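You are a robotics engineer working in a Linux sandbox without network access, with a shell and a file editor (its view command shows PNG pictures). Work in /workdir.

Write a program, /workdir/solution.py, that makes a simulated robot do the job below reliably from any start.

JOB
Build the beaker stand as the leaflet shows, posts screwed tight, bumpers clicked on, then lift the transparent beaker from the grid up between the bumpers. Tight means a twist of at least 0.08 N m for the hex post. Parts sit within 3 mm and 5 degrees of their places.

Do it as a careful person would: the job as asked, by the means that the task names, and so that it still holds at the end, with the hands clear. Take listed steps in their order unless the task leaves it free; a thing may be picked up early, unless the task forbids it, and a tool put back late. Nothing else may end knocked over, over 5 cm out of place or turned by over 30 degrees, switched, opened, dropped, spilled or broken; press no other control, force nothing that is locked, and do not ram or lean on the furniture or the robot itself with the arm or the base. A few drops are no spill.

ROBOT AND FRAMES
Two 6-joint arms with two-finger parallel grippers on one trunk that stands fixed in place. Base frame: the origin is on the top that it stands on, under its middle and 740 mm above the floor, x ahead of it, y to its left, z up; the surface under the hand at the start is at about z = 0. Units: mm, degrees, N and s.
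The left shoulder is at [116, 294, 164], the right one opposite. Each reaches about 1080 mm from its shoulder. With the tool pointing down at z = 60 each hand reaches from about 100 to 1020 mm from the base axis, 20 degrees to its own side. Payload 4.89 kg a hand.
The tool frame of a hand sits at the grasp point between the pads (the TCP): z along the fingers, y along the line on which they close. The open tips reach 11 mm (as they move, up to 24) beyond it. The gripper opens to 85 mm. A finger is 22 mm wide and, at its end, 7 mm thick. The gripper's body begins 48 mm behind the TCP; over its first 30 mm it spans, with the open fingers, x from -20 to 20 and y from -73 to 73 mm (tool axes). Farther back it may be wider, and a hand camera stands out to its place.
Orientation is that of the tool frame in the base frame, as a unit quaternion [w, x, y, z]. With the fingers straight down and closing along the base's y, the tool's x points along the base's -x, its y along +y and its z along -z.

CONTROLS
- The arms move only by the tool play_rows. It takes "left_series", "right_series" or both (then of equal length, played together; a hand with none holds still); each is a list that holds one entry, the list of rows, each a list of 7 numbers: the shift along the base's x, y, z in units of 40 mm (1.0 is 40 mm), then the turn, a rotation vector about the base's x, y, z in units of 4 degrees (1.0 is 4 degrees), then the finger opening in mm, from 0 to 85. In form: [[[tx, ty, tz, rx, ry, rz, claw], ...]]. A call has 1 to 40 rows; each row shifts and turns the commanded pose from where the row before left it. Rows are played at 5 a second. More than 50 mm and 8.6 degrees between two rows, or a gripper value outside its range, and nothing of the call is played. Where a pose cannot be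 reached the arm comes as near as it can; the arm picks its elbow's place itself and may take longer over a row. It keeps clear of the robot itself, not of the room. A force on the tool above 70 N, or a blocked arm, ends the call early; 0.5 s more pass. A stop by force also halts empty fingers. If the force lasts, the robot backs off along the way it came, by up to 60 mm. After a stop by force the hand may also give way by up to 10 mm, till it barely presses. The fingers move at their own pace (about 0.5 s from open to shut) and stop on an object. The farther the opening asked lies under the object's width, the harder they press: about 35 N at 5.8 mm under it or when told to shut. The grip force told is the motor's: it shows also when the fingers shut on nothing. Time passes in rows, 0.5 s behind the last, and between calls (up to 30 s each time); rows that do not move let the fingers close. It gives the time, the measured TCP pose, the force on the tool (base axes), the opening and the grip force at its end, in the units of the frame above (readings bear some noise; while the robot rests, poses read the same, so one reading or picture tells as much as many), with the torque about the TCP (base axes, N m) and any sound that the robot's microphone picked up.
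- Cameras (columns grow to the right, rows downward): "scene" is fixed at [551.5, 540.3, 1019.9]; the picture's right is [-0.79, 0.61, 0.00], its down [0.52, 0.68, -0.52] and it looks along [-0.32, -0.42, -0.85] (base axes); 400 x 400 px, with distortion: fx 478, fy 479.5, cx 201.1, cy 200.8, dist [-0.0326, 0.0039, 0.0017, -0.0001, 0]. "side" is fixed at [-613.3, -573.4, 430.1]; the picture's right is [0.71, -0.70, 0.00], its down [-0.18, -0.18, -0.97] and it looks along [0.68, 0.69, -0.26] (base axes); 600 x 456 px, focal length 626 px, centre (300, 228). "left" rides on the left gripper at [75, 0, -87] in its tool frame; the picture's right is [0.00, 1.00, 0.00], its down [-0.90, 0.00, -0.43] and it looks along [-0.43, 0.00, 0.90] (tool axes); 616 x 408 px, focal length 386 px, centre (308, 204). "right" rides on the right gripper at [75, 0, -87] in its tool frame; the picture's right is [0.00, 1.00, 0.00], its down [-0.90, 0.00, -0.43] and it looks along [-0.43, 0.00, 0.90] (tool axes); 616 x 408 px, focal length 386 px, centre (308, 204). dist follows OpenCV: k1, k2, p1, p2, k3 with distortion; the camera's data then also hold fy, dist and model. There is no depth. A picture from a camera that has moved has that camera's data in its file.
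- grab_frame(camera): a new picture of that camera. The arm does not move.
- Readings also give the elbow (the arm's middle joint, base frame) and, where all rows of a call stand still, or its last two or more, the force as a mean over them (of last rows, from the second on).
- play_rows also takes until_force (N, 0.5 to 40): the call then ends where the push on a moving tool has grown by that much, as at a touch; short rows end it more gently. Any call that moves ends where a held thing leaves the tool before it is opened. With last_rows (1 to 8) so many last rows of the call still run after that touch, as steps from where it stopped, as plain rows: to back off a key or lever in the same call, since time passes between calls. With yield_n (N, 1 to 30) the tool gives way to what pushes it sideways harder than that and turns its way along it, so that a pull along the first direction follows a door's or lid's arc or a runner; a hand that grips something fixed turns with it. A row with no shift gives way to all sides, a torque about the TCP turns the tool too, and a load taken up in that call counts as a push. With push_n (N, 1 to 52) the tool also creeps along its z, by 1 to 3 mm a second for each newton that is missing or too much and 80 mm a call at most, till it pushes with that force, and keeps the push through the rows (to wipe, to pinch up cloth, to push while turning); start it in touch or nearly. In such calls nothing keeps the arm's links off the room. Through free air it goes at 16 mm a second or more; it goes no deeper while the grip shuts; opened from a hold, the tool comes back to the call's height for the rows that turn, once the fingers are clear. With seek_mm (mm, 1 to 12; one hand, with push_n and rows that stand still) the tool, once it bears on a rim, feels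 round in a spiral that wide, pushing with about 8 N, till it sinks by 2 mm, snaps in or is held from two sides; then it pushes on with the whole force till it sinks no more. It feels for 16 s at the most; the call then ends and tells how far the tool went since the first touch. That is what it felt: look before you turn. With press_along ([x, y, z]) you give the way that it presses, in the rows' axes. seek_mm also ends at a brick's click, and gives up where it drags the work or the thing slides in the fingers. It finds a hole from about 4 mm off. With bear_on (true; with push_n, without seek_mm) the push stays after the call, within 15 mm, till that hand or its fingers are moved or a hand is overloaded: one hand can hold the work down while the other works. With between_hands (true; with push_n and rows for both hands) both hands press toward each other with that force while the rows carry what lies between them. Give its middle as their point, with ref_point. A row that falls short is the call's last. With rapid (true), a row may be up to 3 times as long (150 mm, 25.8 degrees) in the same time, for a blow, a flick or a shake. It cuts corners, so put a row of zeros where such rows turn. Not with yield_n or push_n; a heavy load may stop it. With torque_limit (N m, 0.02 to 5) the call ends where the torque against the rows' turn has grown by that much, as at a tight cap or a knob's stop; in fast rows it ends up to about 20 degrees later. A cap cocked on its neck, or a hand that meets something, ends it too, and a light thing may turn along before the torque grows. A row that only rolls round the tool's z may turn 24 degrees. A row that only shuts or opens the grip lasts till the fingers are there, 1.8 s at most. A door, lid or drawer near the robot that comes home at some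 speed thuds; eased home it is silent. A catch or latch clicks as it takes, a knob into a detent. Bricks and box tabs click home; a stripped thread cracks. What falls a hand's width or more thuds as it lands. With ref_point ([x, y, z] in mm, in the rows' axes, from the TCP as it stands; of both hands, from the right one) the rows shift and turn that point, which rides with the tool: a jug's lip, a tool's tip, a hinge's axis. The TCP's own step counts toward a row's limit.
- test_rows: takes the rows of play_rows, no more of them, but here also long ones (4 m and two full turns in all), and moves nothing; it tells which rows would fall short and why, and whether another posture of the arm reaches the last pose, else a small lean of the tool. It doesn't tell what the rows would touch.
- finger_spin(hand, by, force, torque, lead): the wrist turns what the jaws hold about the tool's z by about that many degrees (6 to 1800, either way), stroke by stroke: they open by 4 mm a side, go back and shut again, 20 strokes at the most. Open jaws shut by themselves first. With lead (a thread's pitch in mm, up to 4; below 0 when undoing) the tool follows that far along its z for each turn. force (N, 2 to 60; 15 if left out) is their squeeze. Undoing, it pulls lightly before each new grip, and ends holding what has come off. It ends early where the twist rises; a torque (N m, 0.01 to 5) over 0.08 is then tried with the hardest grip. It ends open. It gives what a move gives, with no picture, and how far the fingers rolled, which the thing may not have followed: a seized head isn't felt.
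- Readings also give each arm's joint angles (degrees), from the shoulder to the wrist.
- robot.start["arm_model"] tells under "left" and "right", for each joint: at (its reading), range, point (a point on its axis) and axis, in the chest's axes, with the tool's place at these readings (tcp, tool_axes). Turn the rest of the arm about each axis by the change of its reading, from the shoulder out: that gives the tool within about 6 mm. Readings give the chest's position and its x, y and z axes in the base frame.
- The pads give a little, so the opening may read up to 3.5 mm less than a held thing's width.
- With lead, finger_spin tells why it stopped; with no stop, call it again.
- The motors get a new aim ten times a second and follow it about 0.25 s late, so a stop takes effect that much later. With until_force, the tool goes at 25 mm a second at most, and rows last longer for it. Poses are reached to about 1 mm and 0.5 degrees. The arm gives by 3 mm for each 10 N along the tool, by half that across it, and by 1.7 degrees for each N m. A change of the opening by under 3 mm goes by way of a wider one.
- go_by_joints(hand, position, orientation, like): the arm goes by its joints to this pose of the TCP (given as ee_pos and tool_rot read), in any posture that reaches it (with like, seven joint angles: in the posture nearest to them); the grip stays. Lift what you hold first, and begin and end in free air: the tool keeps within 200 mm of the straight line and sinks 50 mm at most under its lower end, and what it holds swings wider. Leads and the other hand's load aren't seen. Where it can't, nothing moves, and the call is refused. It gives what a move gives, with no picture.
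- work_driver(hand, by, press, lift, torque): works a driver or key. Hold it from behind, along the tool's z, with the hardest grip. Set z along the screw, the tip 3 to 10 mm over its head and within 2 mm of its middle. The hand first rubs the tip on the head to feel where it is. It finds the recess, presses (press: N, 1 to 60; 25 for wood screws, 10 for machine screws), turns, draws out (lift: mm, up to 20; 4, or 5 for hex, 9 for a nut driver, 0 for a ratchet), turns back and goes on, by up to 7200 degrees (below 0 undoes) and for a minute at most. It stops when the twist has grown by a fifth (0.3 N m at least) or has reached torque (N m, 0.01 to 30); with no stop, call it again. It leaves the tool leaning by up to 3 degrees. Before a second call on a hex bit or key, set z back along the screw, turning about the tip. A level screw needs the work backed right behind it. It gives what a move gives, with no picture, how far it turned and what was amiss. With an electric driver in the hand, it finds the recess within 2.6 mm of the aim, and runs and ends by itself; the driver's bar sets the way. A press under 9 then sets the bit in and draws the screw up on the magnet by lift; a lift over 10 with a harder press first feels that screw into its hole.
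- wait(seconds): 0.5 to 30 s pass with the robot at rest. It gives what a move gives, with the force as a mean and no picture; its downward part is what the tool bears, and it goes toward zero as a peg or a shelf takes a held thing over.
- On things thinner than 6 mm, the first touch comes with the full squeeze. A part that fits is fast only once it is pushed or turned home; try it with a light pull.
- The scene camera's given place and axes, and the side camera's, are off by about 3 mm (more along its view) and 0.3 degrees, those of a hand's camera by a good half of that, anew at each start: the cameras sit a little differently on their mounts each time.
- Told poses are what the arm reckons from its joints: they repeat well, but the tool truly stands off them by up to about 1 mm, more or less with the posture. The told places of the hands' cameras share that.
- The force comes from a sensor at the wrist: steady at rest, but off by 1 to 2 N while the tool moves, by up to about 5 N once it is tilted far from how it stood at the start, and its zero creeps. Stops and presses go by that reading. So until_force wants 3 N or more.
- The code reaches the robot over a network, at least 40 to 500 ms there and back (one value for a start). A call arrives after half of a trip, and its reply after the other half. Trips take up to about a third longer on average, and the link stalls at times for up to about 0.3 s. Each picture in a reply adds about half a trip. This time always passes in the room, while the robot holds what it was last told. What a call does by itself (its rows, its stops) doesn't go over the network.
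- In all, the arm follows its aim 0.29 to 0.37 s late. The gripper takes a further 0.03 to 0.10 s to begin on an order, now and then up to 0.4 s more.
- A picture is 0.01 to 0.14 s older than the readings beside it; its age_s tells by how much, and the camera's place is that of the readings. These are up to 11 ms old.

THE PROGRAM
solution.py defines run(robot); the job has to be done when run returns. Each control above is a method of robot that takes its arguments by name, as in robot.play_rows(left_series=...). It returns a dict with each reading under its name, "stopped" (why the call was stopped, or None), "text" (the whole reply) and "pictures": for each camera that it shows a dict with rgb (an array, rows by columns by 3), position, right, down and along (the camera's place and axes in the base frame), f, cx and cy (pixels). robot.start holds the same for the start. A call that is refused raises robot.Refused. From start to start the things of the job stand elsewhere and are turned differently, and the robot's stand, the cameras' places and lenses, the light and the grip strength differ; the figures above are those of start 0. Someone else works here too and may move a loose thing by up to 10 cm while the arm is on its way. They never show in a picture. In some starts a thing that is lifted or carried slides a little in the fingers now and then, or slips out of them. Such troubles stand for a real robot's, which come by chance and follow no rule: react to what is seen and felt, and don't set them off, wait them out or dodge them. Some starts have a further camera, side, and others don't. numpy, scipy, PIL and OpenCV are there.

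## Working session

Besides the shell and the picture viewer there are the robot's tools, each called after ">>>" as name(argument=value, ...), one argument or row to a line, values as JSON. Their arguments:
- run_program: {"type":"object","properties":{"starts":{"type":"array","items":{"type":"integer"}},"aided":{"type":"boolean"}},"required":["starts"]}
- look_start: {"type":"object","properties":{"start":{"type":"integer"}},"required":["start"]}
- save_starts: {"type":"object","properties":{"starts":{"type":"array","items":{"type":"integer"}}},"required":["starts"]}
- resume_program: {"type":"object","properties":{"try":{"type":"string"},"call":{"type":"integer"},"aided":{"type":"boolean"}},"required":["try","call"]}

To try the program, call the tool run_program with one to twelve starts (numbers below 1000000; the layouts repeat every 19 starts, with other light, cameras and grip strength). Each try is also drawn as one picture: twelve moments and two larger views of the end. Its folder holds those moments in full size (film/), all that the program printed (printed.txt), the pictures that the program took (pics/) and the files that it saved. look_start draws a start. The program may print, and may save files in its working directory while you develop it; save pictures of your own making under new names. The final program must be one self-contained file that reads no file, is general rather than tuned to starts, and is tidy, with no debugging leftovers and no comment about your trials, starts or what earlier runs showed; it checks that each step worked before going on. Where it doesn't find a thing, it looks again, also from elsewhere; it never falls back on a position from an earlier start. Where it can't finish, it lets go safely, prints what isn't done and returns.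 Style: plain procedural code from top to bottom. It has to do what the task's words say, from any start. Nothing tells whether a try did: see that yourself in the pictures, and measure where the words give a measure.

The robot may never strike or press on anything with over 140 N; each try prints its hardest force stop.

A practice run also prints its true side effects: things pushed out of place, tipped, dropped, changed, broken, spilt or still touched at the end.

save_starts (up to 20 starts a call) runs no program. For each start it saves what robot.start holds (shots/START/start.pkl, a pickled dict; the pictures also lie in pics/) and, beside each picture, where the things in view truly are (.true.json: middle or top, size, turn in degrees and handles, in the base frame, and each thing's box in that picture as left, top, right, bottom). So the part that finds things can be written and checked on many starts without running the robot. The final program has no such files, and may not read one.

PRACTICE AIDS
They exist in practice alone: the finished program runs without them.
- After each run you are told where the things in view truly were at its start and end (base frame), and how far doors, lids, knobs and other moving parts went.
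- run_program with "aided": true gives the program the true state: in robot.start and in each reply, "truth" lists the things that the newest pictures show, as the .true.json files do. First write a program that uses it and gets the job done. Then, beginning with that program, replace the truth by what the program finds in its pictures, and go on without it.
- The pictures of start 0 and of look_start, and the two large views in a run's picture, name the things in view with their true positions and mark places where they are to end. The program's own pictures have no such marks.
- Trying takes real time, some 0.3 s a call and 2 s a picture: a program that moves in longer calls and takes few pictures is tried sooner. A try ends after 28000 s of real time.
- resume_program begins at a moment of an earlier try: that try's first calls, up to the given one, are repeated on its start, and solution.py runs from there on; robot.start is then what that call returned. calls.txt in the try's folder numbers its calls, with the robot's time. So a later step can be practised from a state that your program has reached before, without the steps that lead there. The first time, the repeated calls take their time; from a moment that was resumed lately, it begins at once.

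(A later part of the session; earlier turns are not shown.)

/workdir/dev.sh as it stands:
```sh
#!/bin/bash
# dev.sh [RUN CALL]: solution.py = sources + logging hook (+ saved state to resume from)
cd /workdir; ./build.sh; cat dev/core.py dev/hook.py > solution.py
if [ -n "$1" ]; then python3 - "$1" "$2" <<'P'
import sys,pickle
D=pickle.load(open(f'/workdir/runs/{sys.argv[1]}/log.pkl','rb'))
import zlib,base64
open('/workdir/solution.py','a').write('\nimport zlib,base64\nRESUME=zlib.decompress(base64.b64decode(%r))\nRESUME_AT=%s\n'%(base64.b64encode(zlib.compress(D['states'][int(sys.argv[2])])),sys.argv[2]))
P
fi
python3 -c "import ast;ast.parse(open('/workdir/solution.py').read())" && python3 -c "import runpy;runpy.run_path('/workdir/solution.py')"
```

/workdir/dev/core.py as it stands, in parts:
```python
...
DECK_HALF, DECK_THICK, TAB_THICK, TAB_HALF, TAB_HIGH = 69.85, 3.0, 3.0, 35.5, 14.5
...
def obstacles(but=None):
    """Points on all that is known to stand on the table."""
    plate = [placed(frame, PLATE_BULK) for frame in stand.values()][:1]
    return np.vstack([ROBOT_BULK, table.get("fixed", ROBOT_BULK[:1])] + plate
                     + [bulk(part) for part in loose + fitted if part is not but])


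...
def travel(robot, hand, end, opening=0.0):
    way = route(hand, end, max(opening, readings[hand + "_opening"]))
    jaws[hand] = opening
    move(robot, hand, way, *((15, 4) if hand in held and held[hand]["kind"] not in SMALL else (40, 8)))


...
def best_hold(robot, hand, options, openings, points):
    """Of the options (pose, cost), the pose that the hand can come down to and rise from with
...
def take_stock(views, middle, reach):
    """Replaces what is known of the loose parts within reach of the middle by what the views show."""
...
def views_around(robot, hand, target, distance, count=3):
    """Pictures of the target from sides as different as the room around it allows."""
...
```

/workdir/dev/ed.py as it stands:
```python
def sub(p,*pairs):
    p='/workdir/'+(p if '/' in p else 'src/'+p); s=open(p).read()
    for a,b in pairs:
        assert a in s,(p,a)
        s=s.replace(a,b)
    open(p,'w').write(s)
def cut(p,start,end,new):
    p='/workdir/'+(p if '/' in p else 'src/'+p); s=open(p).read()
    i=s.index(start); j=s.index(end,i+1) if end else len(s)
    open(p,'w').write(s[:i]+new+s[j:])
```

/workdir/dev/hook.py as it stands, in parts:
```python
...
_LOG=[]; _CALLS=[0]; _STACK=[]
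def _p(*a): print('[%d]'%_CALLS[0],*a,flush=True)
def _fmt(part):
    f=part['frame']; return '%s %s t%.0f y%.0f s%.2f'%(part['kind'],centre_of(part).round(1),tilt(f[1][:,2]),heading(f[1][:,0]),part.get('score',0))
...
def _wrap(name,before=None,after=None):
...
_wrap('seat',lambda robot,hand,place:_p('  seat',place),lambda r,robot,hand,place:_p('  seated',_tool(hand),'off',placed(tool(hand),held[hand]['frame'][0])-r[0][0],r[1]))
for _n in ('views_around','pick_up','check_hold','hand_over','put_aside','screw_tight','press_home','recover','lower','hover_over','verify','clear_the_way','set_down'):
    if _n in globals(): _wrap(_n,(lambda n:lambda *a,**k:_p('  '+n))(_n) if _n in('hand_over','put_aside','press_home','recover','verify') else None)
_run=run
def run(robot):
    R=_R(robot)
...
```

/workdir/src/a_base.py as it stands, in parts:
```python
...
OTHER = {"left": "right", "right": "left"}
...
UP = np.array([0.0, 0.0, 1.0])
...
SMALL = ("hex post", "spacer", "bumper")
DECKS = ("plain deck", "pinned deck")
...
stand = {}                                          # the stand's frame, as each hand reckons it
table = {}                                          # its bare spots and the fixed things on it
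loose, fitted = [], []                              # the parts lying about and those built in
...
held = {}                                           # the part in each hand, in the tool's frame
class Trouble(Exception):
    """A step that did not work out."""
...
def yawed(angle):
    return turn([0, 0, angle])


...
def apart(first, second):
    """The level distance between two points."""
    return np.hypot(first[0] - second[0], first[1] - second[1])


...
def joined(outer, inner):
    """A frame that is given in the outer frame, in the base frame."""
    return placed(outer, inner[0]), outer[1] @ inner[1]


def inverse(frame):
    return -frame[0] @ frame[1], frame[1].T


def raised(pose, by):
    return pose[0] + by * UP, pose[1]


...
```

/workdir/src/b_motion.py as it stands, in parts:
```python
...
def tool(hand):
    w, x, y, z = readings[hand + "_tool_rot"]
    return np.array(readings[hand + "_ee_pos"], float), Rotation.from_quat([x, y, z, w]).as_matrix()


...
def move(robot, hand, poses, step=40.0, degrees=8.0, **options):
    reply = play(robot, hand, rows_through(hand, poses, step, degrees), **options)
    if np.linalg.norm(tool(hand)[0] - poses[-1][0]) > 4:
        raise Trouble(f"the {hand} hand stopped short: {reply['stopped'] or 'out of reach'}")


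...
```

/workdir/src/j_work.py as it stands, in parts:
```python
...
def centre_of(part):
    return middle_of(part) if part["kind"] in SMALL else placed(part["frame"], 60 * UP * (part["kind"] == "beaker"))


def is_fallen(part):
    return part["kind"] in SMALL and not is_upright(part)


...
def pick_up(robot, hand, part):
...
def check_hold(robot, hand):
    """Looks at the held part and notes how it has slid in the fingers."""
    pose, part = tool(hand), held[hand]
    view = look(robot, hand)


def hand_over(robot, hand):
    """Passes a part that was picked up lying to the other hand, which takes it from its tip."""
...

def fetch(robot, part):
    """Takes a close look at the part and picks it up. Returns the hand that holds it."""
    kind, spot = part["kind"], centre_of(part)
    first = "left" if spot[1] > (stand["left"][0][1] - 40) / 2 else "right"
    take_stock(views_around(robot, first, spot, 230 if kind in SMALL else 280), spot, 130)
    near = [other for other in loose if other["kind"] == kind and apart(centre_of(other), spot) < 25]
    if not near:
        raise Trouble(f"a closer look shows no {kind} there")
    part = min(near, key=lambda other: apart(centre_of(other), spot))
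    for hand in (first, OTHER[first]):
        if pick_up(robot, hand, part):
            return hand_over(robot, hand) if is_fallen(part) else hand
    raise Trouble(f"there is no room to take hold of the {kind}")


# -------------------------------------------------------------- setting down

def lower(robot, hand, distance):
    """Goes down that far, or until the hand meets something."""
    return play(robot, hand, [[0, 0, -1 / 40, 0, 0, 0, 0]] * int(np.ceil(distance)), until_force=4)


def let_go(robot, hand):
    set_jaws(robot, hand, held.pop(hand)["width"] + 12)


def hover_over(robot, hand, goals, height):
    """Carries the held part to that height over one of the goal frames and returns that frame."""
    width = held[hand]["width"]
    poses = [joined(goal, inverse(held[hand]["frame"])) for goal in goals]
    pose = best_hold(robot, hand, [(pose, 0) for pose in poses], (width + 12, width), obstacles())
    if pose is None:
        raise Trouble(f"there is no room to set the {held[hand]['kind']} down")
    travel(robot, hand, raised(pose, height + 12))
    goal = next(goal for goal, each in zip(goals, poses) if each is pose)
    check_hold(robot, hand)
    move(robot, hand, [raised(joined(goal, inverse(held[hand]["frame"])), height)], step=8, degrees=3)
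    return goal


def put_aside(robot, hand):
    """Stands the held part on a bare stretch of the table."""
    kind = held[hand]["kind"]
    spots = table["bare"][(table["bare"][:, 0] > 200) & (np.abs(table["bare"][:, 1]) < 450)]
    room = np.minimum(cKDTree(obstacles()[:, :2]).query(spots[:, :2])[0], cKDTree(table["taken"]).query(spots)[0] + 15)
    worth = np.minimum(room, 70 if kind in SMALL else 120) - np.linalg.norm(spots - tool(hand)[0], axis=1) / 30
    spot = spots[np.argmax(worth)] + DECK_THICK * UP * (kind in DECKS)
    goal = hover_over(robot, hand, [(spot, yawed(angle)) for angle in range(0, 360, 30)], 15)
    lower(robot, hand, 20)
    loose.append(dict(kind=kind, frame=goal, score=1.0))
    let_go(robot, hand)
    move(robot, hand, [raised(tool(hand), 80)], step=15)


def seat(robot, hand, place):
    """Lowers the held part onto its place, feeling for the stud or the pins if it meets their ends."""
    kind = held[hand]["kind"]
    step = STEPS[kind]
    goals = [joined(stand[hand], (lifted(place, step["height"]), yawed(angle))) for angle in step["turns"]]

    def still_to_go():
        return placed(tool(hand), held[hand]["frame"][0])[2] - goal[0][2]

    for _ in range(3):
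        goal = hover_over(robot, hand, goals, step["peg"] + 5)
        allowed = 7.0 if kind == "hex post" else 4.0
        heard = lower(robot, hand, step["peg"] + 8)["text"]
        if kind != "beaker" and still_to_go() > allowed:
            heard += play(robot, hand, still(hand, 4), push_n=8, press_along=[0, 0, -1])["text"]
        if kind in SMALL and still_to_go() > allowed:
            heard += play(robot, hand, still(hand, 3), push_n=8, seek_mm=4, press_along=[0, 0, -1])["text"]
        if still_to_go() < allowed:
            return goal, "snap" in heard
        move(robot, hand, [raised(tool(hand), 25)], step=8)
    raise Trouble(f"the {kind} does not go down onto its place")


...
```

View /workdir/tmp/a.png

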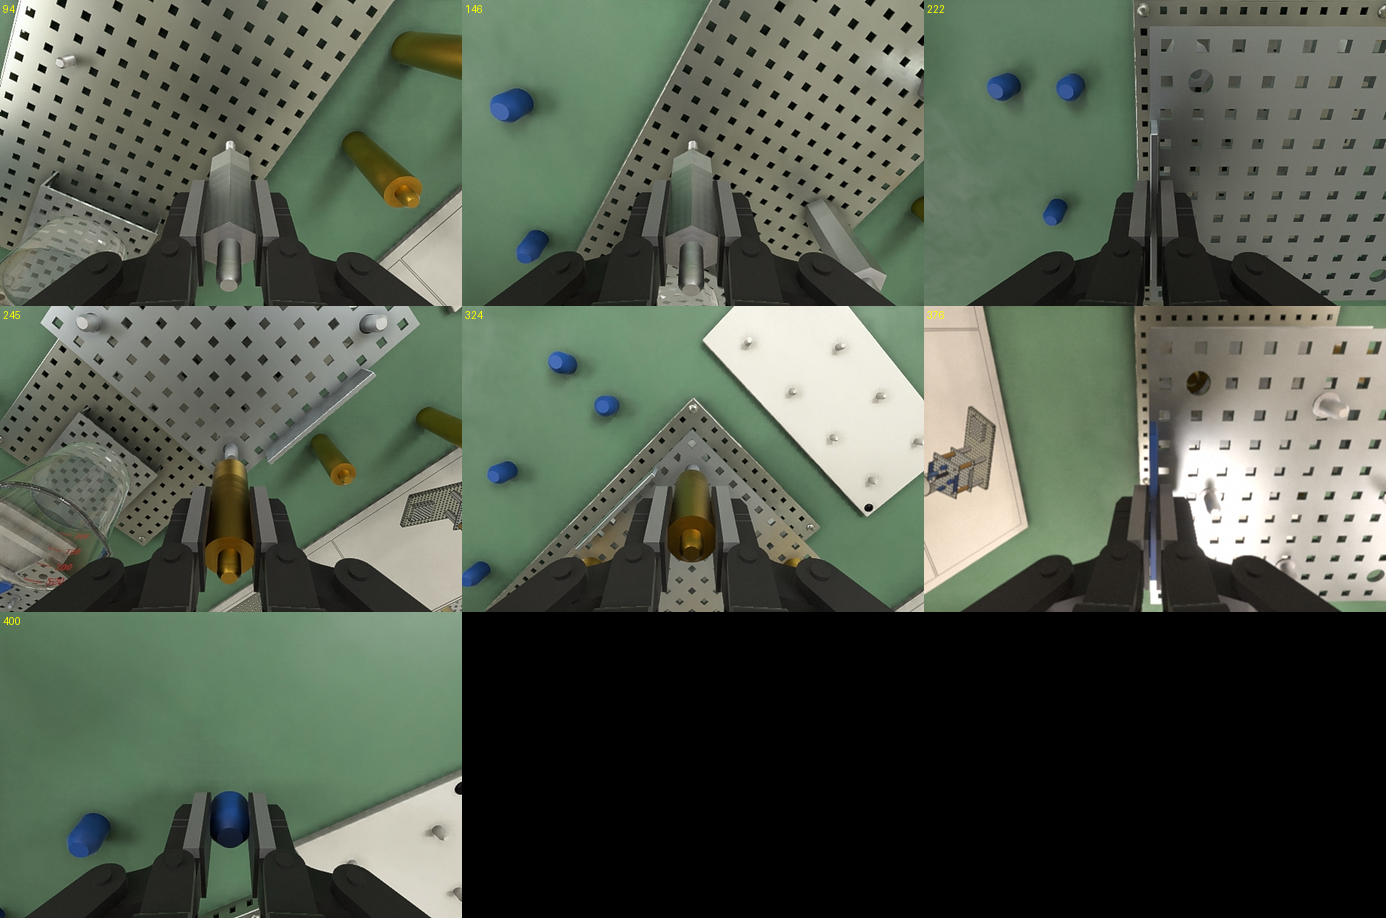

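```bash
cd /workdir && cat dev/ed.py && python3 - <<'E'
import sys; sys.path.insert(0,'dev')
from ed import *
f='src/j_work.py'
cut(f,'def fetch(robot, part):','# -------------------------------------------------------------- setting down','''def fetch(robot, part):
    """Takes a close look at the part and picks it up. Returns the hand that holds it."""
    kind = part["kind"]
    for _ in range(3):
        spot = centre_of(part)
        first = "left" if spot[1] > (stand["left"][0][1] - 40) / 2 else "right"
        take_stock(views_around(robot, first, spot, 230 if kind in SMALL else 280), spot, 130)
        near = [other for other in loose if other["kind"] == kind and apart(centre_of(other), spot) < 130]
        if not near:
            raise Trouble(f"a closer look shows no {kind} there")
        part = min(near, key=lambda other: apart(centre_of(other), spot))
        if apart(centre_of(part), spot) < 25:
            break
    for hand in (first, OTHER[first]):
        if pick_up(robot, hand, part):
            return hand_over(robot, hand) if is_fallen(part) else hand
    raise Trouble(f"there is no room to take hold of the {kind}")


''')
cut(f,'def hover_over(','def seat(','''def hover_over(robot, hand, goals, height):
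    """Carries the held part to that height over one of the goal frames and returns that frame;
    None if the hand has no room at any of them."""
    width, points = held[hand]["width"], obstacles()
    points = points[np.linalg.norm(points[:, :2] - goals[0][0][:2], axis=1) > 6]
    poses = [joined(goal, inverse(held[hand]["frame"])) for goal in goals]
    pose = best_hold(robot, hand, [(pose, 0) for pose in poses], (width + 12, width), points)
    if pose is None:
        return None
    travel(robot, hand, raised(pose, height + 12))
    goal = next(goal for goal, each in zip(goals, poses) if each is pose)
    check_hold(robot, hand)
    move(robot, hand, [raised(joined(goal, inverse(held[hand]["frame"])), height)], step=8, degrees=3)
    return goal


def put_aside(robot, hand):
    """Stands the held part on a bare stretch of the table."""
    kind = held[hand]["kind"]
    spots = table["bare"][(table["bare"][:, 0] > 200) & (np.abs(table["bare"][:, 1]) < 450)]
    room = np.minimum(cKDTree(obstacles()[:, :2]).query(spots[:, :2])[0], cKDTree(table["taken"]).query(spots)[0] + 15)
    worth = np.minimum(room, 70 if kind in SMALL else 120) - np.linalg.norm(spots - tool(hand)[0], axis=1) / 30
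    for _ in range(12):
        spot = spots[np.argmax(worth)]
        worth[np.linalg.norm(spots - spot, axis=1) < 40] = -np.inf
        goals = [(spot + DECK_THICK * UP * (kind in DECKS), yawed(angle)) for angle in range(0, 360, 30)]
        goal = hover_over(robot, hand, goals, 15)
        if goal is not None:
            lower(robot, hand, 30)
            loose.append(dict(kind=kind, frame=goal, score=1.0))
            let_go(robot, hand)
            move(robot, hand, [raised(tool(hand), 80)], step=15)
            return
    raise Trouble(f"there is no room to put the {kind} aside")


''')
sub(f,('''        allowed = 7.0 if''','''        if goal is None:
            raise Trouble(f"the {hand} hand has no room at the {kind}'s place")
        allowed = 7.0 if'''))
sub('dev/hook.py',("_run=run\n",'''_NAMES={'hex post':'hex post','spacer':'brass spacer','bumper':'guide bumper','plain deck':'plain deck','pinned deck':'pinned deck','beaker':'small transparent beaker'}
def _truth_held(r,robot,hand):
    T=_LOG[-1]['truth']
    if not T or hand not in held: return
    part=dict(held[hand],frame=joined(tool(hand),held[hand]['frame'])); c=centre_of(part)
    own=[t for t in T if t['name']==_NAMES[part['kind']]]
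    if own:
        t=min(own,key=lambda t:np.linalg.norm(np.array(t['centre'])-c))
        _p('  inhand',_fmt(part),'truth-c',np.array(t['centre'])-c,'yaw',t['yaw'],'tilt',t['tilt'])
_wrap('check_hold',None,_truth_held)
_run=run
'''),("'views_around','pick_up','check_hold',","'views_around','pick_up',"))
E
./dev.sh
```

```text
def sub(p,*pairs):
    p='/workdir/'+(p if '/' in p else 'src/'+p); s=open(p).read()
    for a,b in pairs:
        assert a in s,(p,a)
        s=s.replace(a,b)
    open(p,'w').write(s)
def cut(p,start,end,new):
    p='/workdir/'+(p if '/' in p else 'src/'+p); s=open(p).read()
    i=s.index(start); j=s.index(end,i+1) if end else len(s)
    open(p,'w').write(s[:i]+new+s[j:])
```

>>> run_program(
  starts=[1,2,3,4,6,13],
  aided=true,
)

```text
start 1: the program crashed; ended at 968 s after 314 calls; force stops 0; side effects: none; picture: runs/016_start1/film.png
truly, at the start (base frame, mm): brass spacer middle [517.0, 90.0, 35.0], turned 50.0 degrees; brass spacer middle [148.0, -14.0, 35.0], turned -139.0 degrees; brass spacer middle [468.0, -22.0, 35.0], turned -93.0 degrees; brass spacer middle [475.0, 290.0, 35.0], turned -51.0 degrees; plain deck middle [266.0, 229.0, 20.0], turned 121.0 degrees; pinned deck middle [374.0, -462.0, 24.0], turned -148.0 degrees; small transparent beaker middle [353.0, -273.0, 72.0], turned 35.0 degrees; hex post middle [285.0, 45.0, 44.0], turned -90.0 degrees; hex post middle [340.0, 45.0, 44.0], turned -90.0 degrees; hex post middle [342.0, -16.0, 22.0], turned 3.0 degrees; hex post middle [450.0, 45.0, 44.0], turned -90.0 degrees; guide bumper middle [203.0, -77.0, 11.0], turned -98.0 degrees; guide bumper middle [261.0, -19.0, 11.0], turned -90.0 degrees; guide bumper middle [257.0, -193.0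, 11.0], turned 165.0 degrees; guide bumper middle [206.0, -123.0, 11.0], turned -66.0 degrees; leaflet middle [665.0, -129.0, 133.0], turned -86.0 degrees
truly, at the end (base frame, mm): brass spacer middle [517.0, 90.0, 35.0], turned 50.0 degrees; brass spacer middle [148.0, -14.0, 35.0], turned -139.0 degrees; brass spacer middle [516.0, -324.0, 35.0], turned -145.0 degrees; brass spacer middle [475.0, 290.0, 35.0], turned -51.0 degrees; plain deck middle [368.0, -100.0, 82.0], turned 90.0 degrees; pinned deck middle [374.0, -462.0, 24.0], turned -148.0 degrees; small transparent beaker middle [353.0, -273.0, 72.0], turned 35.0 degrees; hex post middle [419.0, -151.0, 51.0], turned -150.0 degrees; hex post middle [317.0, -151.0, 51.0], turned -90.0 degrees; hex post middle [317.0, -49.0, 51.0], turned 32.0 degrees; hex post middle [419.0, -49.0, 51.0], turned -90.0 degrees; guide bumper middle [203.0, -77.0, 11.0], turned -98.0 degrees; guide bumper middle [261.0, -19.0, 11.0], turned -90.0 degrees; guide bumper middle [257.0, -193.0, 11.0], turned 165.0 degrees; guide bumper middle [206.0, -123.0, 11.0], turned -66.0 degrees; leaflet middle [665.0, -129.0, 133.0], turned -86.0 degrees
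ce on the tool changed by as much']
[313]    ['recover'] l [515.7, -323.0, 223.9] F [-0.4, 0.0, -0.3] o 30.1 ['left hand out of reach, approached as far as the arm can: row 5 (row 5']
Stopped: the left hand stopped short: out of reach
[314]    [] l [514.4, -321.6, 233.2] F [-0.2, 0.3, -0.4] o 30.1 ['left hand out of reach, approached as far as the arm can: row 1 (row 1']
cpu 76 pictures 73 calls 314





















































































































































































































































































































































































































































































































































































































































































































































































































































































































































































































































































































































































































































































































































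Traceback (most recent call last):
  File "solution.py", line 1489, in run
    _run(R)
    ~~~~^^^
  File "solution.py", line 1406, in run
    park(robot, hand)
    ~~~~^^^^^^^^^^^^^
  File "solution.py", line 934, in park
    move(robot, hand, [raised(tool(hand), max(0, 380 - tool(hand)[0][2])), pose])
    ~~~~^^^^^^^^^^^^^^^^^^^^^^^^^^^^^^^^^^^^^^^^^^^^^^^^^^^^^^^^^^^^^^^^^^^^^^^^^
  File "solution.py", line 217, in move
    raise Trouble(f"the {hand} hand stopped short: {reply['stopped'] or 'out of reach'}")
<run_path>.Trouble: the left hand stopped short: out of reach

start 2: the program ran to its end; ended at 1396 s after 500 calls; force stops 0; side effects: none; picture: runs/016_start2/film.png
truly, at the start (base frame, mm): brass spacer middle [121.0, 52.0, 35.0], turned 115.0 degrees; brass spacer middle [113.0, 93.0, 35.0], turned 34.0 degrees; brass spacer middle [140.0, -83.0, 35.0], turned -152.0 degrees; brass spacer middle [430.0, 23.0, 35.0], turned 0.0 degrees; plain deck middle [285.0, 377.0, 23.0], turned 114.0 degrees; pinned deck middle [392.0, -356.0, 20.0], turned -170.0 degrees; small transparent beaker middle [306.0, -175.0, 72.0], turned 34.0 degrees; hex post middle [236.0, 145.0, 44.0], turned -90.0 degrees; hex post middle [310.0, 182.0, 44.0], turned -88.0 degrees; hex post middle [346.0, 145.0, 44.0], turned -90.0 degrees; hex post middle [391.0, 131.0, 44.0], turned -77.0 degrees; guide bumper middle [167.0, 49.0, 11.0], turned -95.0 degrees; guide bumper middle [296.0, 93.0, 11.0], turned -89.0 degrees; guide bumper middle [190.0, -87.0, 11.0], turned 74.0 degrees; guide bumper middle [131.0, -173.0, 11.0], turned 5.0 degrees; tape measure middle [638.0, -420.0, 33.0], turned -65.0 degrees
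truly, at the end (base frame, mm): brass spacer middle [268.0, -51.0, 110.0], turned 129.0 degrees; brass spacer middle [267.0, 51.0, 110.0], turned 50.0 degrees; brass spacer middle [369.0, 51.0, 110.0], turned -167.0 degrees; brass spacer middle [369.0, -50.0, 110.0], turned -45.0 degrees; plain deck middle [318.0, 0.0, 82.0], turned -90.0 degrees; pinned deck middle [319.0, 0.0, 145.0], turned -90.0 degrees; small transparent beaker middle [306.0, -175.0, 72.0], turned 34.0 degrees; hex post middle [267.0, -51.0, 51.0], turned -91.0 degrees; hex post middle [267.0, 51.0, 51.0], turned -150.0 degrees; hex post middle [369.0, -51.0, 51.0], turned -150.0 degrees; hex post middle [369.0, 51.0, 51.0], turned -90.0 degrees; guide bumper middle [167.0, 49.0, 11.0], turned -95.0 degrees; guide bumper middle [296.0, 93.0, 11.0], turned -89.0 degrees; guide bumper middle [190.0, -87.0, 11.0], turned 74.0 degrees; guide bumper middle [131.0, -173.0, 11.0], turned 5.0 degrees; kitchen roll middle [648.0, -770.0, 115.0], turned -90.0 degrees
 9.5] t0 y0 s0.44
[449] stock cpu107 bumper [296.3  93.8   9.3] t0 y0 s0.41
Trying again: there is no room to take hold of the bumper
[450]   recover
[450] FETCH t1277 bumper [296.3  93.8   9.3] t0 y0 s0.41
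[459] stock cpu110 bumper [296.3  93.7   9.6] t0 y0 s0.42
Trying again: there is no room to take hold of the bumper
[460]   recover
[460] FETCH t1300 bumper [296.3  93.7   9.6] t0 y0 s0.42
[469] stock cpu112 bumper [296.5  93.8   9.8] t0 y0 s0.40
Trying again: there is no room to take hold of the bumper
[470]   recover
[470] FETCH t1325 bumper [296.5  93.8   9.8] t0 y0 s0.40
[479] stock cpu114 bumper [296.5  93.7   9.6] t0 y0 s0.44
Trying again: there is no room to take hold of the bumper
[480]   recover
[480] FETCH t1348 bumper [296.5  93.7   9.6] t0 y0 s0.44
[489] stock cpu117 bumper [296.3  93.8   9.6] t0 y0 s0.41
Trying again: there is no room to take hold of the bumper
[490]   recover
[490] FETCH t1372 bumper [296.3  93.8   9.6] t0 y0 s0.41
[499] stock cpu119 bumper [296.3  93.7   9.5] t0 y0 s0.41
Trying again: there is no room to take hold of the bumper
[500]   recover
Stopped: too many tries with the bumper
Not done: 4 x bumper, 1 x beaker
cpu 120 pictures 133 calls 500

start 3: the program crashed; ended at 610 s after 177 calls; force stops 0; side effects: none; picture: runs/016_start3/film.png
truly, at the start (base frame, mm): brass spacer middle [499.0, 215.0, 35.0], turned -9.0 degrees; brass spacer middle [423.0, -37.0, 35.0], turned -122.0 degrees; brass spacer middle [428.0, -87.0, 35.0], turned -129.0 degrees; brass spacer middle [437.0, 319.0, 35.0], turned -103.0 degrees; plain deck middle [271.0, 282.0, 25.0], turned 146.0 degrees; pinned deck middle [345.0, -436.0, 20.0], turned -90.0 degrees; small transparent beaker middle [303.0, -223.0, 72.0], turned 35.0 degrees; hex post middle [235.0, 95.0, 44.0], turned -90.0 degrees; hex post middle [296.0, 82.0, 44.0], turned -103.0 degrees; hex post middle [345.0, 95.0, 44.0], turned -90.0 degrees; hex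 post middle [385.0, 96.0, 44.0], turned -82.0 degrees; guide bumper middle [226.0, 21.0, 11.0], turned -14.0 degrees; guide bumper middle [164.0, -72.0, 11.0], turned 85.0 degrees; guide bumper middle [141.0, -113.0, 11.0], turned -53.0 degrees; guide bumper middle [197.0, -158.0, 11.0], turned 52.0 degrees; leaflet middle [618.0, -81.0, 133.0], turned -88.0 degrees
truly, at the end (base frame, mm): brass spacer middle [499.0, 215.0, 35.0], turned -9.0 degrees; brass spacer middle [423.0, -37.0, 35.0], turned -122.0 degrees; brass spacer middle [428.0, -87.0, 35.0], turned -129.0 degrees; brass spacer middle [437.0, 319.0, 35.0], turned -103.0 degrees; plain deck middle [271.0, 282.0, 25.0], turned 146.0 degrees; pinned deck middle [345.0, -436.0, 20.0], turned -90.0 degrees; small transparent beaker middle [303.0, -223.0, 72.0], turned 35.0 degrees; hex post middle [267.0, 1.0, 54.0], turned -87.0 degrees; hex post middle [369.0, -101.0, 51.0], turned -149.0 degrees; hex post middle [369.0, 1.0, 51.0], turned -150.0 degrees; hex post middle [267.0, -101.0, 51.0], turned -90.0 degrees; guide bumper middle [226.0, 21.0, 11.0], turned -14.0 degrees; guide bumper middle [164.0, -72.0, 11.0], turned 85.0 degrees; guide bumper middle [141.0, -113.0, 11.0], turned -53.0 degrees; guide bumper middle [197.0, -158.0, 11.0], turned 52.0 degrees; kitchen roll middle [648.0, -820.0, 115.0], turned -90.0 degrees
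e left hand stopped short: out of reach
[174]   recover
[174]   put_aside
[176]    ['hover_over'] l [267.2, -1.8, 152.3] F [0.0, 0.9, 1.0] o 0.0 ['stopped in row 4 (left hand): the held thing left the tool; the comman']
Stopped: the hex post slipped out of the fingers
cpu 64 pictures 48 calls 177





















































































































































































































































































































































































































































































































































































































































































































































































































































































































































































































































































































































































































































































































































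Traceback (most recent call last):
  File "solution.py", line 1489, in run
    _run(R)
    ~~~~^^^
  File "solution.py", line 1406, in run
    park(robot, hand)
    ~~~~^^^^^^^^^^^^^
  File "solution.py", line 934, in park
    move(robot, hand, [raised(tool(hand), max(0, 380 - tool(hand)[0][2])), pose])
    ~~~~^^^^^^^^^^^^^^^^^^^^^^^^^^^^^^^^^^^^^^^^^^^^^^^^^^^^^^^^^^^^^^^^^^^^^^^^^
  File "solution.py", line 215, in move
    reply = play(robot, hand, rows_through(hand, poses, step, degrees), **options)
  File "solution.py", line 202, in play
    raise Trouble(f"the {held[hand]['kind']} slipped out of the fingers")
<run_path>.Trouble: the hex post slipped out of the fingers

start 4: the program ran to its end; ended at 1247 s after 523 calls; force stops 12, the hardest at 107 N; side effects: none; picture: runs/016_start4/film.png
truly, at the start (base frame, mm): brass spacer middle [217.0, 151.0, 35.0], turned 129.0 degrees; brass spacer middle [541.0, 378.0, 35.0], turned 70.0 degrees; brass spacer middle [535.0, 128.0, 35.0], turned 139.0 degrees; brass spacer middle [501.0, 21.0, 35.0], turned -58.0 degrees; plain deck middle [326.0, 507.0, 20.0], turned -128.0 degrees; pinned deck middle [405.0, -289.0, 20.0], turned -96.0 degrees; small transparent beaker middle [360.0, -69.0, 72.0], turned 34.0 degrees; hex post middle [267.0, 233.0, 44.0], turned -5.0 degrees; hex post middle [340.0, 245.0, 44.0], turned -90.0 degrees; hex post middle [395.0, 245.0, 44.0], turned -90.0 degrees; hex post middle [450.0, 245.0, 44.0], turned -90.0 degrees; guide bumper middle [176.0, 167.0, 11.0], turned -98.0 degrees; guide bumper middle [275.0, 50.0, 11.0], turned -68.0 degrees; guide bumper middle [236.0, 31.0, 11.0], turned -120.0 degrees; guide bumper middle [180.0, 37.0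, 11.0], turned -120.0 degrees; parts bin middle [648.0, 560.0, 63.0], turned -86.0 degrees
truly, at the end (base frame, mm): brass spacer middle [419.0, 151.0, 110.0], turned 151.0 degrees; brass spacer middle [318.0, 49.0, 110.0], turned 10.0 degrees; brass spacer middle [317.0, 150.0, 110.0], turned 155.0 degrees; brass spacer middle [419.0, 50.0, 110.0], turned -43.0 degrees; plain deck middle [368.0, 100.0, 82.0], turned 90.0 degrees; pinned deck middle [368.0, 100.0, 145.0], turned -90.0 degrees; small transparent beaker middle [360.0, -69.0, 72.0], turned 34.0 degrees; hex post middle [317.0, 49.0, 51.0], turned -30.0 degrees; hex post middle [419.0, 49.0, 51.0], turned -150.0 degrees; hex post middle [419.0, 151.0, 51.0], turned -90.0 degrees; hex post middle [317.0, 151.0, 51.0], turned -89.0 degrees; guide bumper middle [368.0, 57.0, 151.0], turned -83.0 degrees; guide bumper middle [275.0, 50.0, 11.0], turned -68.0 degrees; guide bumper middle [411.0, 100.0, 151.0], turned -105.0 degrees; guide bumper middle [368.0, 142.0, 151.0], turned -89.0 degrees; piston middle [358.0, -745.0, 53.0], turned -90.0 degrees
stopped in row 5 (left hand): the force on the tool passed its limit a']
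Trying again: the left hand stopped short: stopped in row 5 (left hand): the force on the tool passed its limit at 82 N (the readings are from after the stop); the commanded pose is now the measured one
[516]   recover
[517]    ['recover'] l [738.8, 69.2, 294.1] F [-8.9, 1.3, -1.6] o 83.5 ['stops so far: 11, the hardest at 107 N']
[517] FETCH t1239 bumper [808.8 117.4   2.5] t0 y0 s0.53
[521]    ['views_around'] l [741.3, 67.1, 296.4] F [-3.2, -1.8, 0.5] o 78.0 ['stops so far: 12, the hardest at 107 N', 'stopped in row 5 (left hand): the force on the tool passed its limit a']
Trying again: the left hand stopped short: stopped in row 5 (left hand): the force on the tool passed its limit at 82 N (the readings are from after the stop); the commanded pose is now the measured one
[521]   recover
[522]    ['recover'] l [738.9, 67.8, 294.7] F [-9.4, 0.2, -0.9] o 83.5 ['stops so far: 12, the hardest at 107 N']
Stopped: too many tries with the bumper
[523]    [] l [381.4, 600.0, 381.6] F [0.8, -1.9, -0.4] o 84.7 ['stops so far: 12, the hardest at 107 N']
Not done: 1 x bumper, 1 x beaker
cpu 113 pictures 115 calls 523

start 6: the program ran to its end; ended at 940 s after 319 calls; force stops 0; side effects: none; picture: runs/016_start6/film.png
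truly, at the start (base frame, mm): brass spacer middle [461.0, 32.0, 35.0], turned 145.0 degrees; brass spacer middle [481.0, -104.0, 35.0], turned 6.0 degrees; brass spacer middle [447.0, 207.0, 9.0], turned 2.0 degrees; brass spacer middle [301.0, 56.0, 35.0], turned -8.0 degrees; plain deck middle [242.0, 275.0, 18.0], turned 118.0 degrees; pinned deck middle [417.0, -450.0, 20.0], turned -38.0 degrees; small transparent beaker middle [353.0, -223.0, 72.0], turned 35.0 degrees; hex post middle [286.0, 95.0, 44.0], turned -90.0 degrees; hex post middle [341.0, 95.0, 44.0], turned -90.0 degrees; hex post middle [396.0, 95.0, 44.0], turned -90.0 degrees; hex post middle [451.0, 95.0, 44.0], turned -90.0 degrees; guide bumper middle [224.0, -8.0, 11.0], turned 92.0 degrees; guide bumper middle [242.0, -57.0, 11.0], turned -104.0 degrees; guide bumper middle [224.0, -171.0, 11.0], turned 100.0 degrees; guide bumper middle [233.0, -119.0, 11.0], turned -139.0 degrees; tape measure middle [688.0, -470.0, 33.0], turned -65.0 degrees
truly, at the end (base frame, mm): brass spacer middle [461.0, 32.0, 35.0], turned 145.0 degrees; brass spacer middle [481.0, -104.0, 35.0], turned 6.0 degrees; brass spacer middle [447.0, 207.0, 9.0], turned 2.0 degrees; brass spacer middle [301.0, 56.0, 35.0], turned -8.0 degrees; plain deck middle [242.0, 275.0, 18.0], turned 118.0 degrees; pinned deck middle [417.0, -450.0, 20.0], turned -38.0 degrees; small transparent beaker middle [353.0, -223.0, 72.0], turned 35.0 degrees; hex post middle [419.0, 1.0, 51.0], turned -90.0 degrees; hex post middle [317.0, -101.0, 51.0], turned -150.0 degrees; hex post middle [419.0, -101.0, 51.0], turned -150.0 degrees; hex post middle [317.0, 1.0, 51.0], turned -150.0 degrees; guide bumper middle [224.0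, -8.0, 11.0], turned 92.0 degrees; guide bumper middle [242.0, -57.0, 11.0], turned -104.0 degrees; guide bumper middle [224.0, -171.0, 11.0], turned 100.0 degrees; guide bumper middle [233.0, -119.0, 11.0], turned -139.0 degrees
ke hold of the plain deck
[301]   recover
[301] FETCH t892 plain deck [242.2 273.8  12.1] t8 y-152 s0.46
[310] stock cpu73 plain deck [242.5 273.9  12.1] t7 y-152 s0.46
[312]   test: right hand would fall short: row 5, 6, 7, 8 (row 5: the arm would meet the other arm; short by 75.0 mm and 10.0 degrees; no clear posture reaches the 
[313]   test: right hand would fall short: row 5, 6, 7, 8 (row 5: the arm would meet the other arm; short by 28.0 mm and 4.0 degrees; no clear posture reaches the l
[314]   test: right hand would fall short: row 5, 6, 7, 8 (row 5: the arm would meet the other arm; short by 21.0 mm and 1.0 degrees; no clear posture reaches the l
[315]   test: right hand would fall short: row 5, 6, 7, 8 (row 5: the arm would meet the other arm; short by 63.0 mm and 8.0 degrees; no clear posture reaches the l
[317]    ['pick_up'] r [306.5, 297.3, 123.5] F [0.9, -0.8, 0.5] o 19.2 ['right hand out of reach, approached as far as the arm can: row 33 (row']
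Trying again: the right hand stopped short: out of reach
[317]   recover
Stopped: too many tries with the plain deck
Not done: 1 x plain deck, 4 x spacer, 1 x pinned deck, 4 x bumper, 1 x beaker
cpu 73 pictures 69 calls 319

start 13: the program crashed; ended at 197 s after 129 calls; force stops 0; side effects: none; picture: runs/016_start13/film.png
truly, at the start (base frame, mm): brass spacer middle [445.0, 88.0, 20.0], turned 31.0 degrees; brass spacer middle [73.0, 46.0, 35.0], turned -153.0 degrees; brass spacer middle [574.0, 181.0, 35.0], turned -120.0 degrees; brass spacer middle [479.0, 250.0, 35.0], turned -177.0 degrees; plain deck middle [282.0, 318.0, 21.0], turned -70.0 degrees; pinned deck middle [405.0, -385.0, 21.0], turned -5.0 degrees; small transparent beaker middle [360.0, -170.0, 72.0], turned 33.0 degrees; hex post middle [286.0, 145.0, 44.0], turned -90.0 degrees; hex post middle [341.0, 145.0, 44.0], turned -90.0 degrees; hex post middle [396.0, 145.0, 44.0], turned -90.0 degrees; hex post middle [476.0, 193.0, 44.0], turned -88.0 degrees; guide bumper middle [180.0, 9.0, 11.0], turned 120.0 degrees; guide bumper middle [247.0, 86.0, 11.0], turned -47.0 degrees; guide bumper middle [205.0, -57.0, 11.0], turned -94.0 degrees; guide bumper middle [260.0, -166.0, 11.0], turned -115.0 degrees; leaflet middle [656.0, -94.0, 133.0], turned -98.0 degrees
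truly, at the end (base frame, mm): brass spacer middle [445.0, 88.0, 20.0], turned 31.0 degrees; brass spacer middle [73.0, 46.0, 35.0], turned -153.0 degrees; brass spacer middle [574.0, 181.0, 35.0], turned -120.0 degrees; brass spacer middle [479.0, 250.0, 35.0], turned -177.0 degrees; plain deck middle [282.0, 318.0, 21.0], turned -70.0 degrees; pinned deck middle [405.0, -385.0, 21.0], turned -5.0 degrees; small transparent beaker middle [360.0, -170.0, 72.0], turned 33.0 degrees; hex post middle [286.0, 145.0, 44.0], turned -90.0 degrees; hex post middle [419.0, -51.0, 54.0], turned -149.0 degrees; hex post middle [396.0, 145.0, 44.0], turned -90.0 degrees; hex post middle [476.0, 193.0, 44.0], turned -88.0 degrees; guide bumper middle [180.0, 9.0, 11.0], turned 120.0 degrees; guide bumper middle [247.0, 86.0, 11.0], turned -47.0 degrees; guide bumper middle [205.0, -57.0, 11.0], turned -94.0 degrees; guide bumper middle [260.0, -166.0, 11.0], turned -115.0 degrees; piston middle [358.0, -845.0, 53.0], turned -90.0 degrees
er arm; short by 23.0 mm and 11.0 degrees; no clear posture reaches th
[128]    ['hover_over'] l [417.5, -51.7, 142.4] F [-0.2, -0.4, 0.5] o 0.0 ['stopped in row 4 (left hand): the held thing left the tool; the comman']
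Stopped: the hex post slipped out of the fingers
cpu 51 pictures 32 calls 129





















































































































































































































































































































































































































































































































































































































































































































































































































































































































































































































































































































































































































































































































































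Traceback (most recent call last):
  File "solution.py", line 1489, in run
    _run(R)
    ~~~~^^^
  File "solution.py", line 1406, in run
    park(robot, hand)
    ~~~~^^^^^^^^^^^^^
  File "solution.py", line 934, in park
    move(robot, hand, [raised(tool(hand), max(0, 380 - tool(hand)[0][2])), pose])
    ~~~~^^^^^^^^^^^^^^^^^^^^^^^^^^^^^^^^^^^^^^^^^^^^^^^^^^^^^^^^^^^^^^^^^^^^^^^^^
  File "solution.py", line 215, in move
    reply = play(robot, hand, rows_through(hand, poses, step, degrees), **options)
  File "solution.py", line 202, in play
    raise Trouble(f"the {held[hand]['kind']} slipped out of the fingers")
<run_path>.Trouble: the hex post slipped out of the fingers
```

```bash
cd /workdir
for s in 13 3; do echo "=== $s"; grep -v '^$' runs/016_start$s/printed.txt | grep -v Traceback | cut -c1-330 | grep -v '^  ' | tail -n +3 | head -70; done
```

```text
=== 13
[75] stock cpu44 pinned deck [ 404.8 -384.    14.6] t9 y-95 s0.46; plain deck [282.4 317.9  15.7] t8 y-160 s0.44; beaker [ 375.4 -162.3   90.9] t0 y31 s0.27; bumper [179.8   8.9   9.9] t0 y0 s0.56; bumper [205.6 -57.    9.6] t0 y0 s0.55; bumper [246.7  86.5   9.8] t0 y0 s0.54; bumper [ 260.5 -166.     9.2] t0 y0 s0.50; spacer [7
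[75] FETCH t120 hex post [340.1 144.9  43.4] t0 y29 s0.35
[84] stock cpu49 bumper [246.   86.2   9.3] t0 y0 s0.60; spacer [444.5  88.   18.6] t70 y-87 s0.46; hex post [284.8 144.9  43. ] t0 y31 s0.39; hex post [339.8 145.   42.9] t0 y30 s0.35; hex post [394.9 145.1  43.3] t0 y31 s0.35
[87]   resighted hex post [340.4 144.6  42.9] t0 y28 s0.33 moved [ 0.6 -0.3  0. ]
[90]   hold left [340.9 144.5  59.2] lean [0.3 0.1] yaw -0 hex post [ 0.4 -0.  54.3] ax [0.002, 0.0, -1.0] w19.2
[91]   seat [ 50.8 -50.8]
Trying again: the left hand stopped short: out of reach
[93]   recover
[93]   put_aside
[94]   test: left hand would fall short: row 2, 3, 4, 5 (row 2: the arm would meet the other arm; short by 41.0 mm and 0.0 degrees; no clear posture reaches the la
[95]   test: left hand would fall short: row 2, 3, 4, 5 (row 2: the arm would meet the other arm; short by 35.0 mm and 4.0 degrees; no clear posture reaches the la
[96]   test: left hand would fall short: row 2, 3, 4, 5 (row 2: the arm would meet the other arm; short by 39.0 mm and 4.0 degrees; no clear posture reaches the la
[97]   test: left hand would fall short: row 2, 3, 4, 5 (row 2: the arm would meet the other arm; short by 32.0 mm and 7.0 degrees; no clear posture reaches the la
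[98]   test: left hand would fall short: row 3, 4, 5, 6 (row 3: the arm would meet the other arm; short by 57.0 mm and 19.0 degrees; no clear posture reaches the l
[99]   test: left hand would fall short: row 4, 5, 6, 7 (row 4: the arm would meet the other arm; short by 33.0 mm and 15.0 degrees; no clear posture reaches the l
[100]   test: left hand would fall short: row 3, 4, 5, 6 (row 3: the arm would meet the other arm; short by 71.0 mm and 31.0 degrees; no clear posture reaches the l
[101]   test: left hand would fall short: row 4, 5, 6, 7 (row 4: the arm would meet the other arm; short by 28.0 mm and 16.0 degrees; no clear posture reaches the l
[102]   test: left hand would fall short: row 4, 5, 6, 7 (row 4: the arm would meet the other arm; short by 69.0 mm and 38.0 degrees; no clear posture reaches the l
[103]   test: left hand would fall short: row 2, 3, 4, 5 (row 2: the arm would meet the other arm; short by 30.0 mm and 7.0 degrees; no clear posture reaches the la
[104]   test: left hand would fall short: row 3, 4, 5, 6 (row 3: the arm would meet the other arm; short by 31.0 mm and 11.0 degrees; no clear posture reaches the l
[105]   test: left hand would fall short: row 2, 3, 4, 5 (row 2: the arm would meet the other arm; short by 47.0 mm and 0.0 degrees; no clear posture reaches the la
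[106]   test: left hand would fall short: row 2, 3, 4, 5 (row 2: the arm would meet the other arm; short by 30.0 mm and 3.0 degrees; no clear posture reaches the la
[107]   test: left hand would fall short: row 2, 3, 4, 5 (row 2: the arm would meet the other arm; short by 48.0 mm and 5.0 degrees; no clear posture reaches the la
[108]   test: left hand would fall short: row 2, 3, 4, 5 (row 2: the arm would meet the other arm; short by 40.0 mm and 9.0 degrees; no clear posture reaches the la
[109]   test: left hand would fall short: row 2, 3, 4, 5 (row 2: the arm would meet the other arm; short by 38.0 mm and 8.0 degrees; no clear posture reaches the la
[110]   test: left hand would fall short: row 3, 4, 5, 6 (row 3: the arm would meet the other arm; short by 39.0 mm and 13.0 degrees; no clear posture reaches the l
[111]   test: left hand would fall short: row 3, 4, 5, 6 (row 3: the arm would meet the other arm; short by 51.0 mm and 17.0 degrees; no clear posture reaches the l
[112]   test: left hand would fall short: row 4, 5, 6, 7 (row 4: the arm would meet the other arm; short by 35.0 mm and 16.0 degrees; no clear posture reaches the l
[113]   test: left hand would fall short: row 3, 4, 5, 6 (row 3: the arm would meet the other arm; short by 72.0 mm and 31.0 degrees; no clear posture reaches the l
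[114]   test: left hand would fall short: row 4, 5, 6, 7 (row 4: the arm would meet the other arm; short by 40.0 mm and 22.0 degrees; no clear posture reaches the l
[115]   test: left hand would fall short: row 3, 4, 5, 6, 7 (row 3: the arm would meet the other arm; short by 8.0 mm and 4.0 degrees; no clear posture reaches the 
[116]   test: left hand would fall short: row 2, 3, 4, 5 (row 2: the arm would meet the other arm; short by 65.0 mm and 0.0 degrees; no clear posture reaches the la
[117]   test: left hand would fall short: row 2, 3, 4, 5 (row 2: the arm would meet the other arm; short by 64.0 mm and 7.0 degrees; no clear posture reaches the la
[118]   test: left hand would fall short: row 2, 3, 4, 5 (row 2: the arm would meet the other arm; short by 61.0 mm and 6.0 degrees; no clear posture reaches the la
[119]   test: left hand would fall short: row 2, 3, 4, 5 (row 2: the arm would meet the other arm; short by 45.0 mm and 9.0 degrees; no clear posture reaches the la
[120]   test: left hand would fall short: row 2, 3, 4, 5 (row 2: the arm would meet the other arm; short by 62.0 mm and 12.0 degrees; no clear posture reaches the l
[121]   test: left hand would fall short: row 3, 4, 5, 6 (row 3: the arm would meet the other arm; short by 57.0 mm and 17.0 degrees; no clear posture reaches the l
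[122]   test: left hand would fall short: row 3, 4, 5, 6 (row 3: the arm would meet the other arm; short by 85.0 mm and 25.0 degrees; no clear posture reaches the l
[123]   test: left hand would fall short: row 4, 5, 6, 7 (row 4: the arm would meet the other arm; short by 54.0 mm and 22.0 degrees; no clear posture reaches the l
[124]   test: left hand would fall short: row 3, 4, 5, 6 (row 3: the arm would meet the other arm; short by 98.0 mm and 39.0 degrees; no clear posture reaches the l
[125]   test: left hand would fall short: row 4, 5, 6, 7 (row 4: the arm would meet the other arm; short by 54.0 mm and 27.0 degrees; no clear posture reaches the l
[126]   test: left hand would fall short: row 3, 4, 5, 6, 7 (row 3: the arm would meet the other arm; short by 23.0 mm and 11.0 degrees; no clear posture reaches th
[128]    ['hover_over'] l [417.5, -51.7, 142.4] F [-0.2, -0.4, 0.5] o 0.0 ['stopped in row 4 (left hand): the held thing left the tool; the comman']
Stopped: the hex post slipped out of the fingers
cpu 51 pictures 32 calls 129
<run_path>.Trouble: the hex post slipped out of the fingers
=== 3
[75] stock cpu47 plain deck [271.1 280.5  19.1] t0 y56 s0.47; pinned deck [ 343.7 -435.3   15.5] t9 y-180 s0.44; beaker [ 317.8 -214.    92.7] t0 y34 s0.23; bumper [164.7 -72.9  11.5] t0 y0 s0.54; bumper [226.   19.8  11.2] t0 y0 s0.48; bumper [ 141.2 -113.8   11.9] t0 y0 s0.46; bumper [ 196.8 -158.8   11.7] t0 y0 s0.46; spacer 
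[75] FETCH t131 hex post [296.3  80.5  43.8] t0 y16 s0.31
[84] stock cpu50 bumper [225.3  19.8   9.7] t0 y0 s0.44; hex post [235.2  93.9  42.9] t0 y30 s0.38; hex post [296.3  81.   43.2] t0 y16 s0.36; hex post [345.4  94.   43.1] t0 y31 s0.34; hex post [384.8  95.2  43.1] t0 y37 s0.32; hex post [386.9  -5.2  24. ] t64 y-29 s0.21
[87]   resighted hex post [296.3  81.2  43.2] t0 y18 s0.38 moved [-0.   0.1  0. ]
[90]   hold left [296.7  81.5  58.6] lean [ 0.1 -0.5] yaw -14 hex post [ 0.7 -0.  53.4] ax [-0.008, 0.0, -1.0] w19.3
[91]   seat [ 50.8 -50.8]
[94]   inhand hex post [ 368.  -101.5   79.4] t0 y-30 s0.36 truth-c [-0.   0.5  1.6] yaw -149.0 tilt 0
[96]    ['lower'] l [368.8, -102.7, 77.2] F [0.3, 0.7, 1.1] o 19.3 ['stopped in row 9 (left hand): the force on the tool changed by as much']
[98]    ['seat'] l [368.9, -101.2, 68.6] F [-0.4, 0.4, 0.9] o 19.3 ['the left tool went since the first touch: [-0.2, 1.7, -8.7]', 'stopped in row 3 (left hand): it sank and bears again, or is held from']
[98]   seated left [ 368.9 -101.2   68.6] lean [-0.7 -0.1] yaw -60 off [0.2 0.7 2.9] False
[100]    ['screw_tight'] l [368.3, -100.6, 66.3] F [-0.1, 0.4, 0.5] o 28.8 ['fingers rolled: 1040.0', 'strokes: 7']
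[101]    ['screw_tight'] l [367.9, -100.9, 65.9] F [-0.2, 0.8, 0.2] o 29.2 ['fingers rolled: 28.0', 'strokes: 2', 'stopped: the twist at the wrist rose to the torque asked for']
[102] FETCH t298 hex post [345.4  94.   43.1] t0 y31 s0.34
[111] stock cpu55 hex post [345.2  93.9  42.8] t0 y30 s0.38; hex post [235.   93.8  42.7] t0 y30 s0.34; hex post [384.7  95.1  43.1] t0 y37 s0.34; hex post [419.8 130.7  -2.7] t86 y-5 s0.20
[114]   resighted hex post [345.5  93.8  42.8] t0 y30 s0.37 moved [ 0.4 -0.1 -0. ]
[117]   hold left [345.9  93.7  58.2] lean [0.3 0.1] yaw 0 hex post [ 0.2 -0.  53.4] ax [0.002, 0.0, -1.0] w19.3
[118]   seat [50.8 50.8]
[121]   inhand hex post [369.1  -0.3  79.2] t0 y-30 s0.38 truth-c [-0.1  0.3 -1.2] yaw -150.0 tilt 0
[123]    ['lower'] l [368.5, -1.4, 79.7] F [0.0, 0.7, 1.2] o 18.7 ['stopped in row 7 (left hand): the force on the tool changed by as much']
[125]    ['seat'] l [368.8, 0.1, 70.8] F [0.3, 0.4, 0.8] o 18.7 ['the left tool went since the first touch: [0.3, 1.5, -8.5]', 'stopped in row 3 (left hand): it sank and bears again, or is held from']
[125]   seated left [368.8   0.1  70.8] lean [ 0.3 -0. ] yaw -60 off [0.3 0.9 5.1] False
[127]    ['screw_tight'] l [368.5, 0.6, 67.6] F [-0.3, 0.3, 0.1] o 28.8 ['fingers rolled: 1030.0', 'strokes: 7']
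[128]    ['screw_tight'] l [368.8, 0.5, 67.4] F [0.1, 0.0, 0.2] o 29.2 ['fingers rolled: 38.0', 'strokes: 2', 'stopped: the twist at the wrist rose to the torque asked for']
[129] FETCH t435 hex post [384.7  95.1  43.1] t0 y37 s0.34
[138] stock cpu59 hex post [384.7  95.2  43.2] t0 y38 s0.40
[141]   resighted hex post [384.5  95.3  43.2] t0 y38 s0.35 moved [-0.2  0.1  0. ]
[144]   hold left [384.6  95.3  59.2] lean [ 0.1 -0.1] yaw -52 hex post [ 0. -0. 54.] ax [0.001, 0.0, -1.0] w19.3
[145]   seat [-50.8 -50.8]
[148]   inhand hex post [ 267.1 -102.3   79. ] t0 y30 s0.40 truth-c [-0.1  0.3  1. ] yaw -90.0 tilt 0
[150]    ['lower'] l [267.1, -101.3, 69.2] F [0.1, 0.8, 1.0] o 19.3 ['stopped in row 16 (left hand): the force on the tool changed by as muc']
[150]   seated left [ 267.1 -101.3   69.2] lean [-0.2 -0.3] yaw -60 off [0.5 0.6 2.9] False
[152]    ['screw_tight'] l [267.0, -100.7, 65.9] F [-0.3, 0.6, 0.5] o 28.8 ['fingers rolled: 1050.0', 'strokes: 7']
[153]    ['screw_tight'] l [267.1, -100.7, 65.7] F [-0.2, 0.4, 0.4] o 28.8 ['fingers rolled: 18.0', 'strokes: 2', 'stopped: the twist at the wrist rose to the torque asked for']
[154] FETCH t564 hex post [235.   93.8  42.7] t0 y30 s0.34
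[163] stock cpu63 bumper [225.5  19.8  10. ] t0 y0 s0.46; hex post [235.2  94.   43.1] t0 y30 s0.37
[166]   resighted hex post [235.   94.2  43.1] t0 y31 s0.36 moved [-0.2  0.2  0. ]
[169]   hold left [235.5  93.5  58.1] lean [0.2 0. ] yaw -60 hex post [ 0.7 -0.  53. ] ax [0.003, 0.0, -1.0] w19.3
[170]   seat [-50.8  50.8]
[173]   inhand hex post [266.7  -0.7  79. ] t0 y30 s0.37 truth-c [  0.3   0.7 -23. ] yaw -90.0 tilt 1
Trying again: the left hand stopped short: out of reach
[174]   recover
[174]   put_aside
[176]    ['hover_over'] l [267.2, -1.8, 152.3] F [0.0, 0.9, 1.0] o 0.0 ['stopped in row 4 (left hand): the held thing left the tool; the comman']
Stopped: the hex post slipped out of the fingers
cpu 64 pictures 48 calls 177
<run_path>.Trouble: the hex post slipped out of the fingers
```

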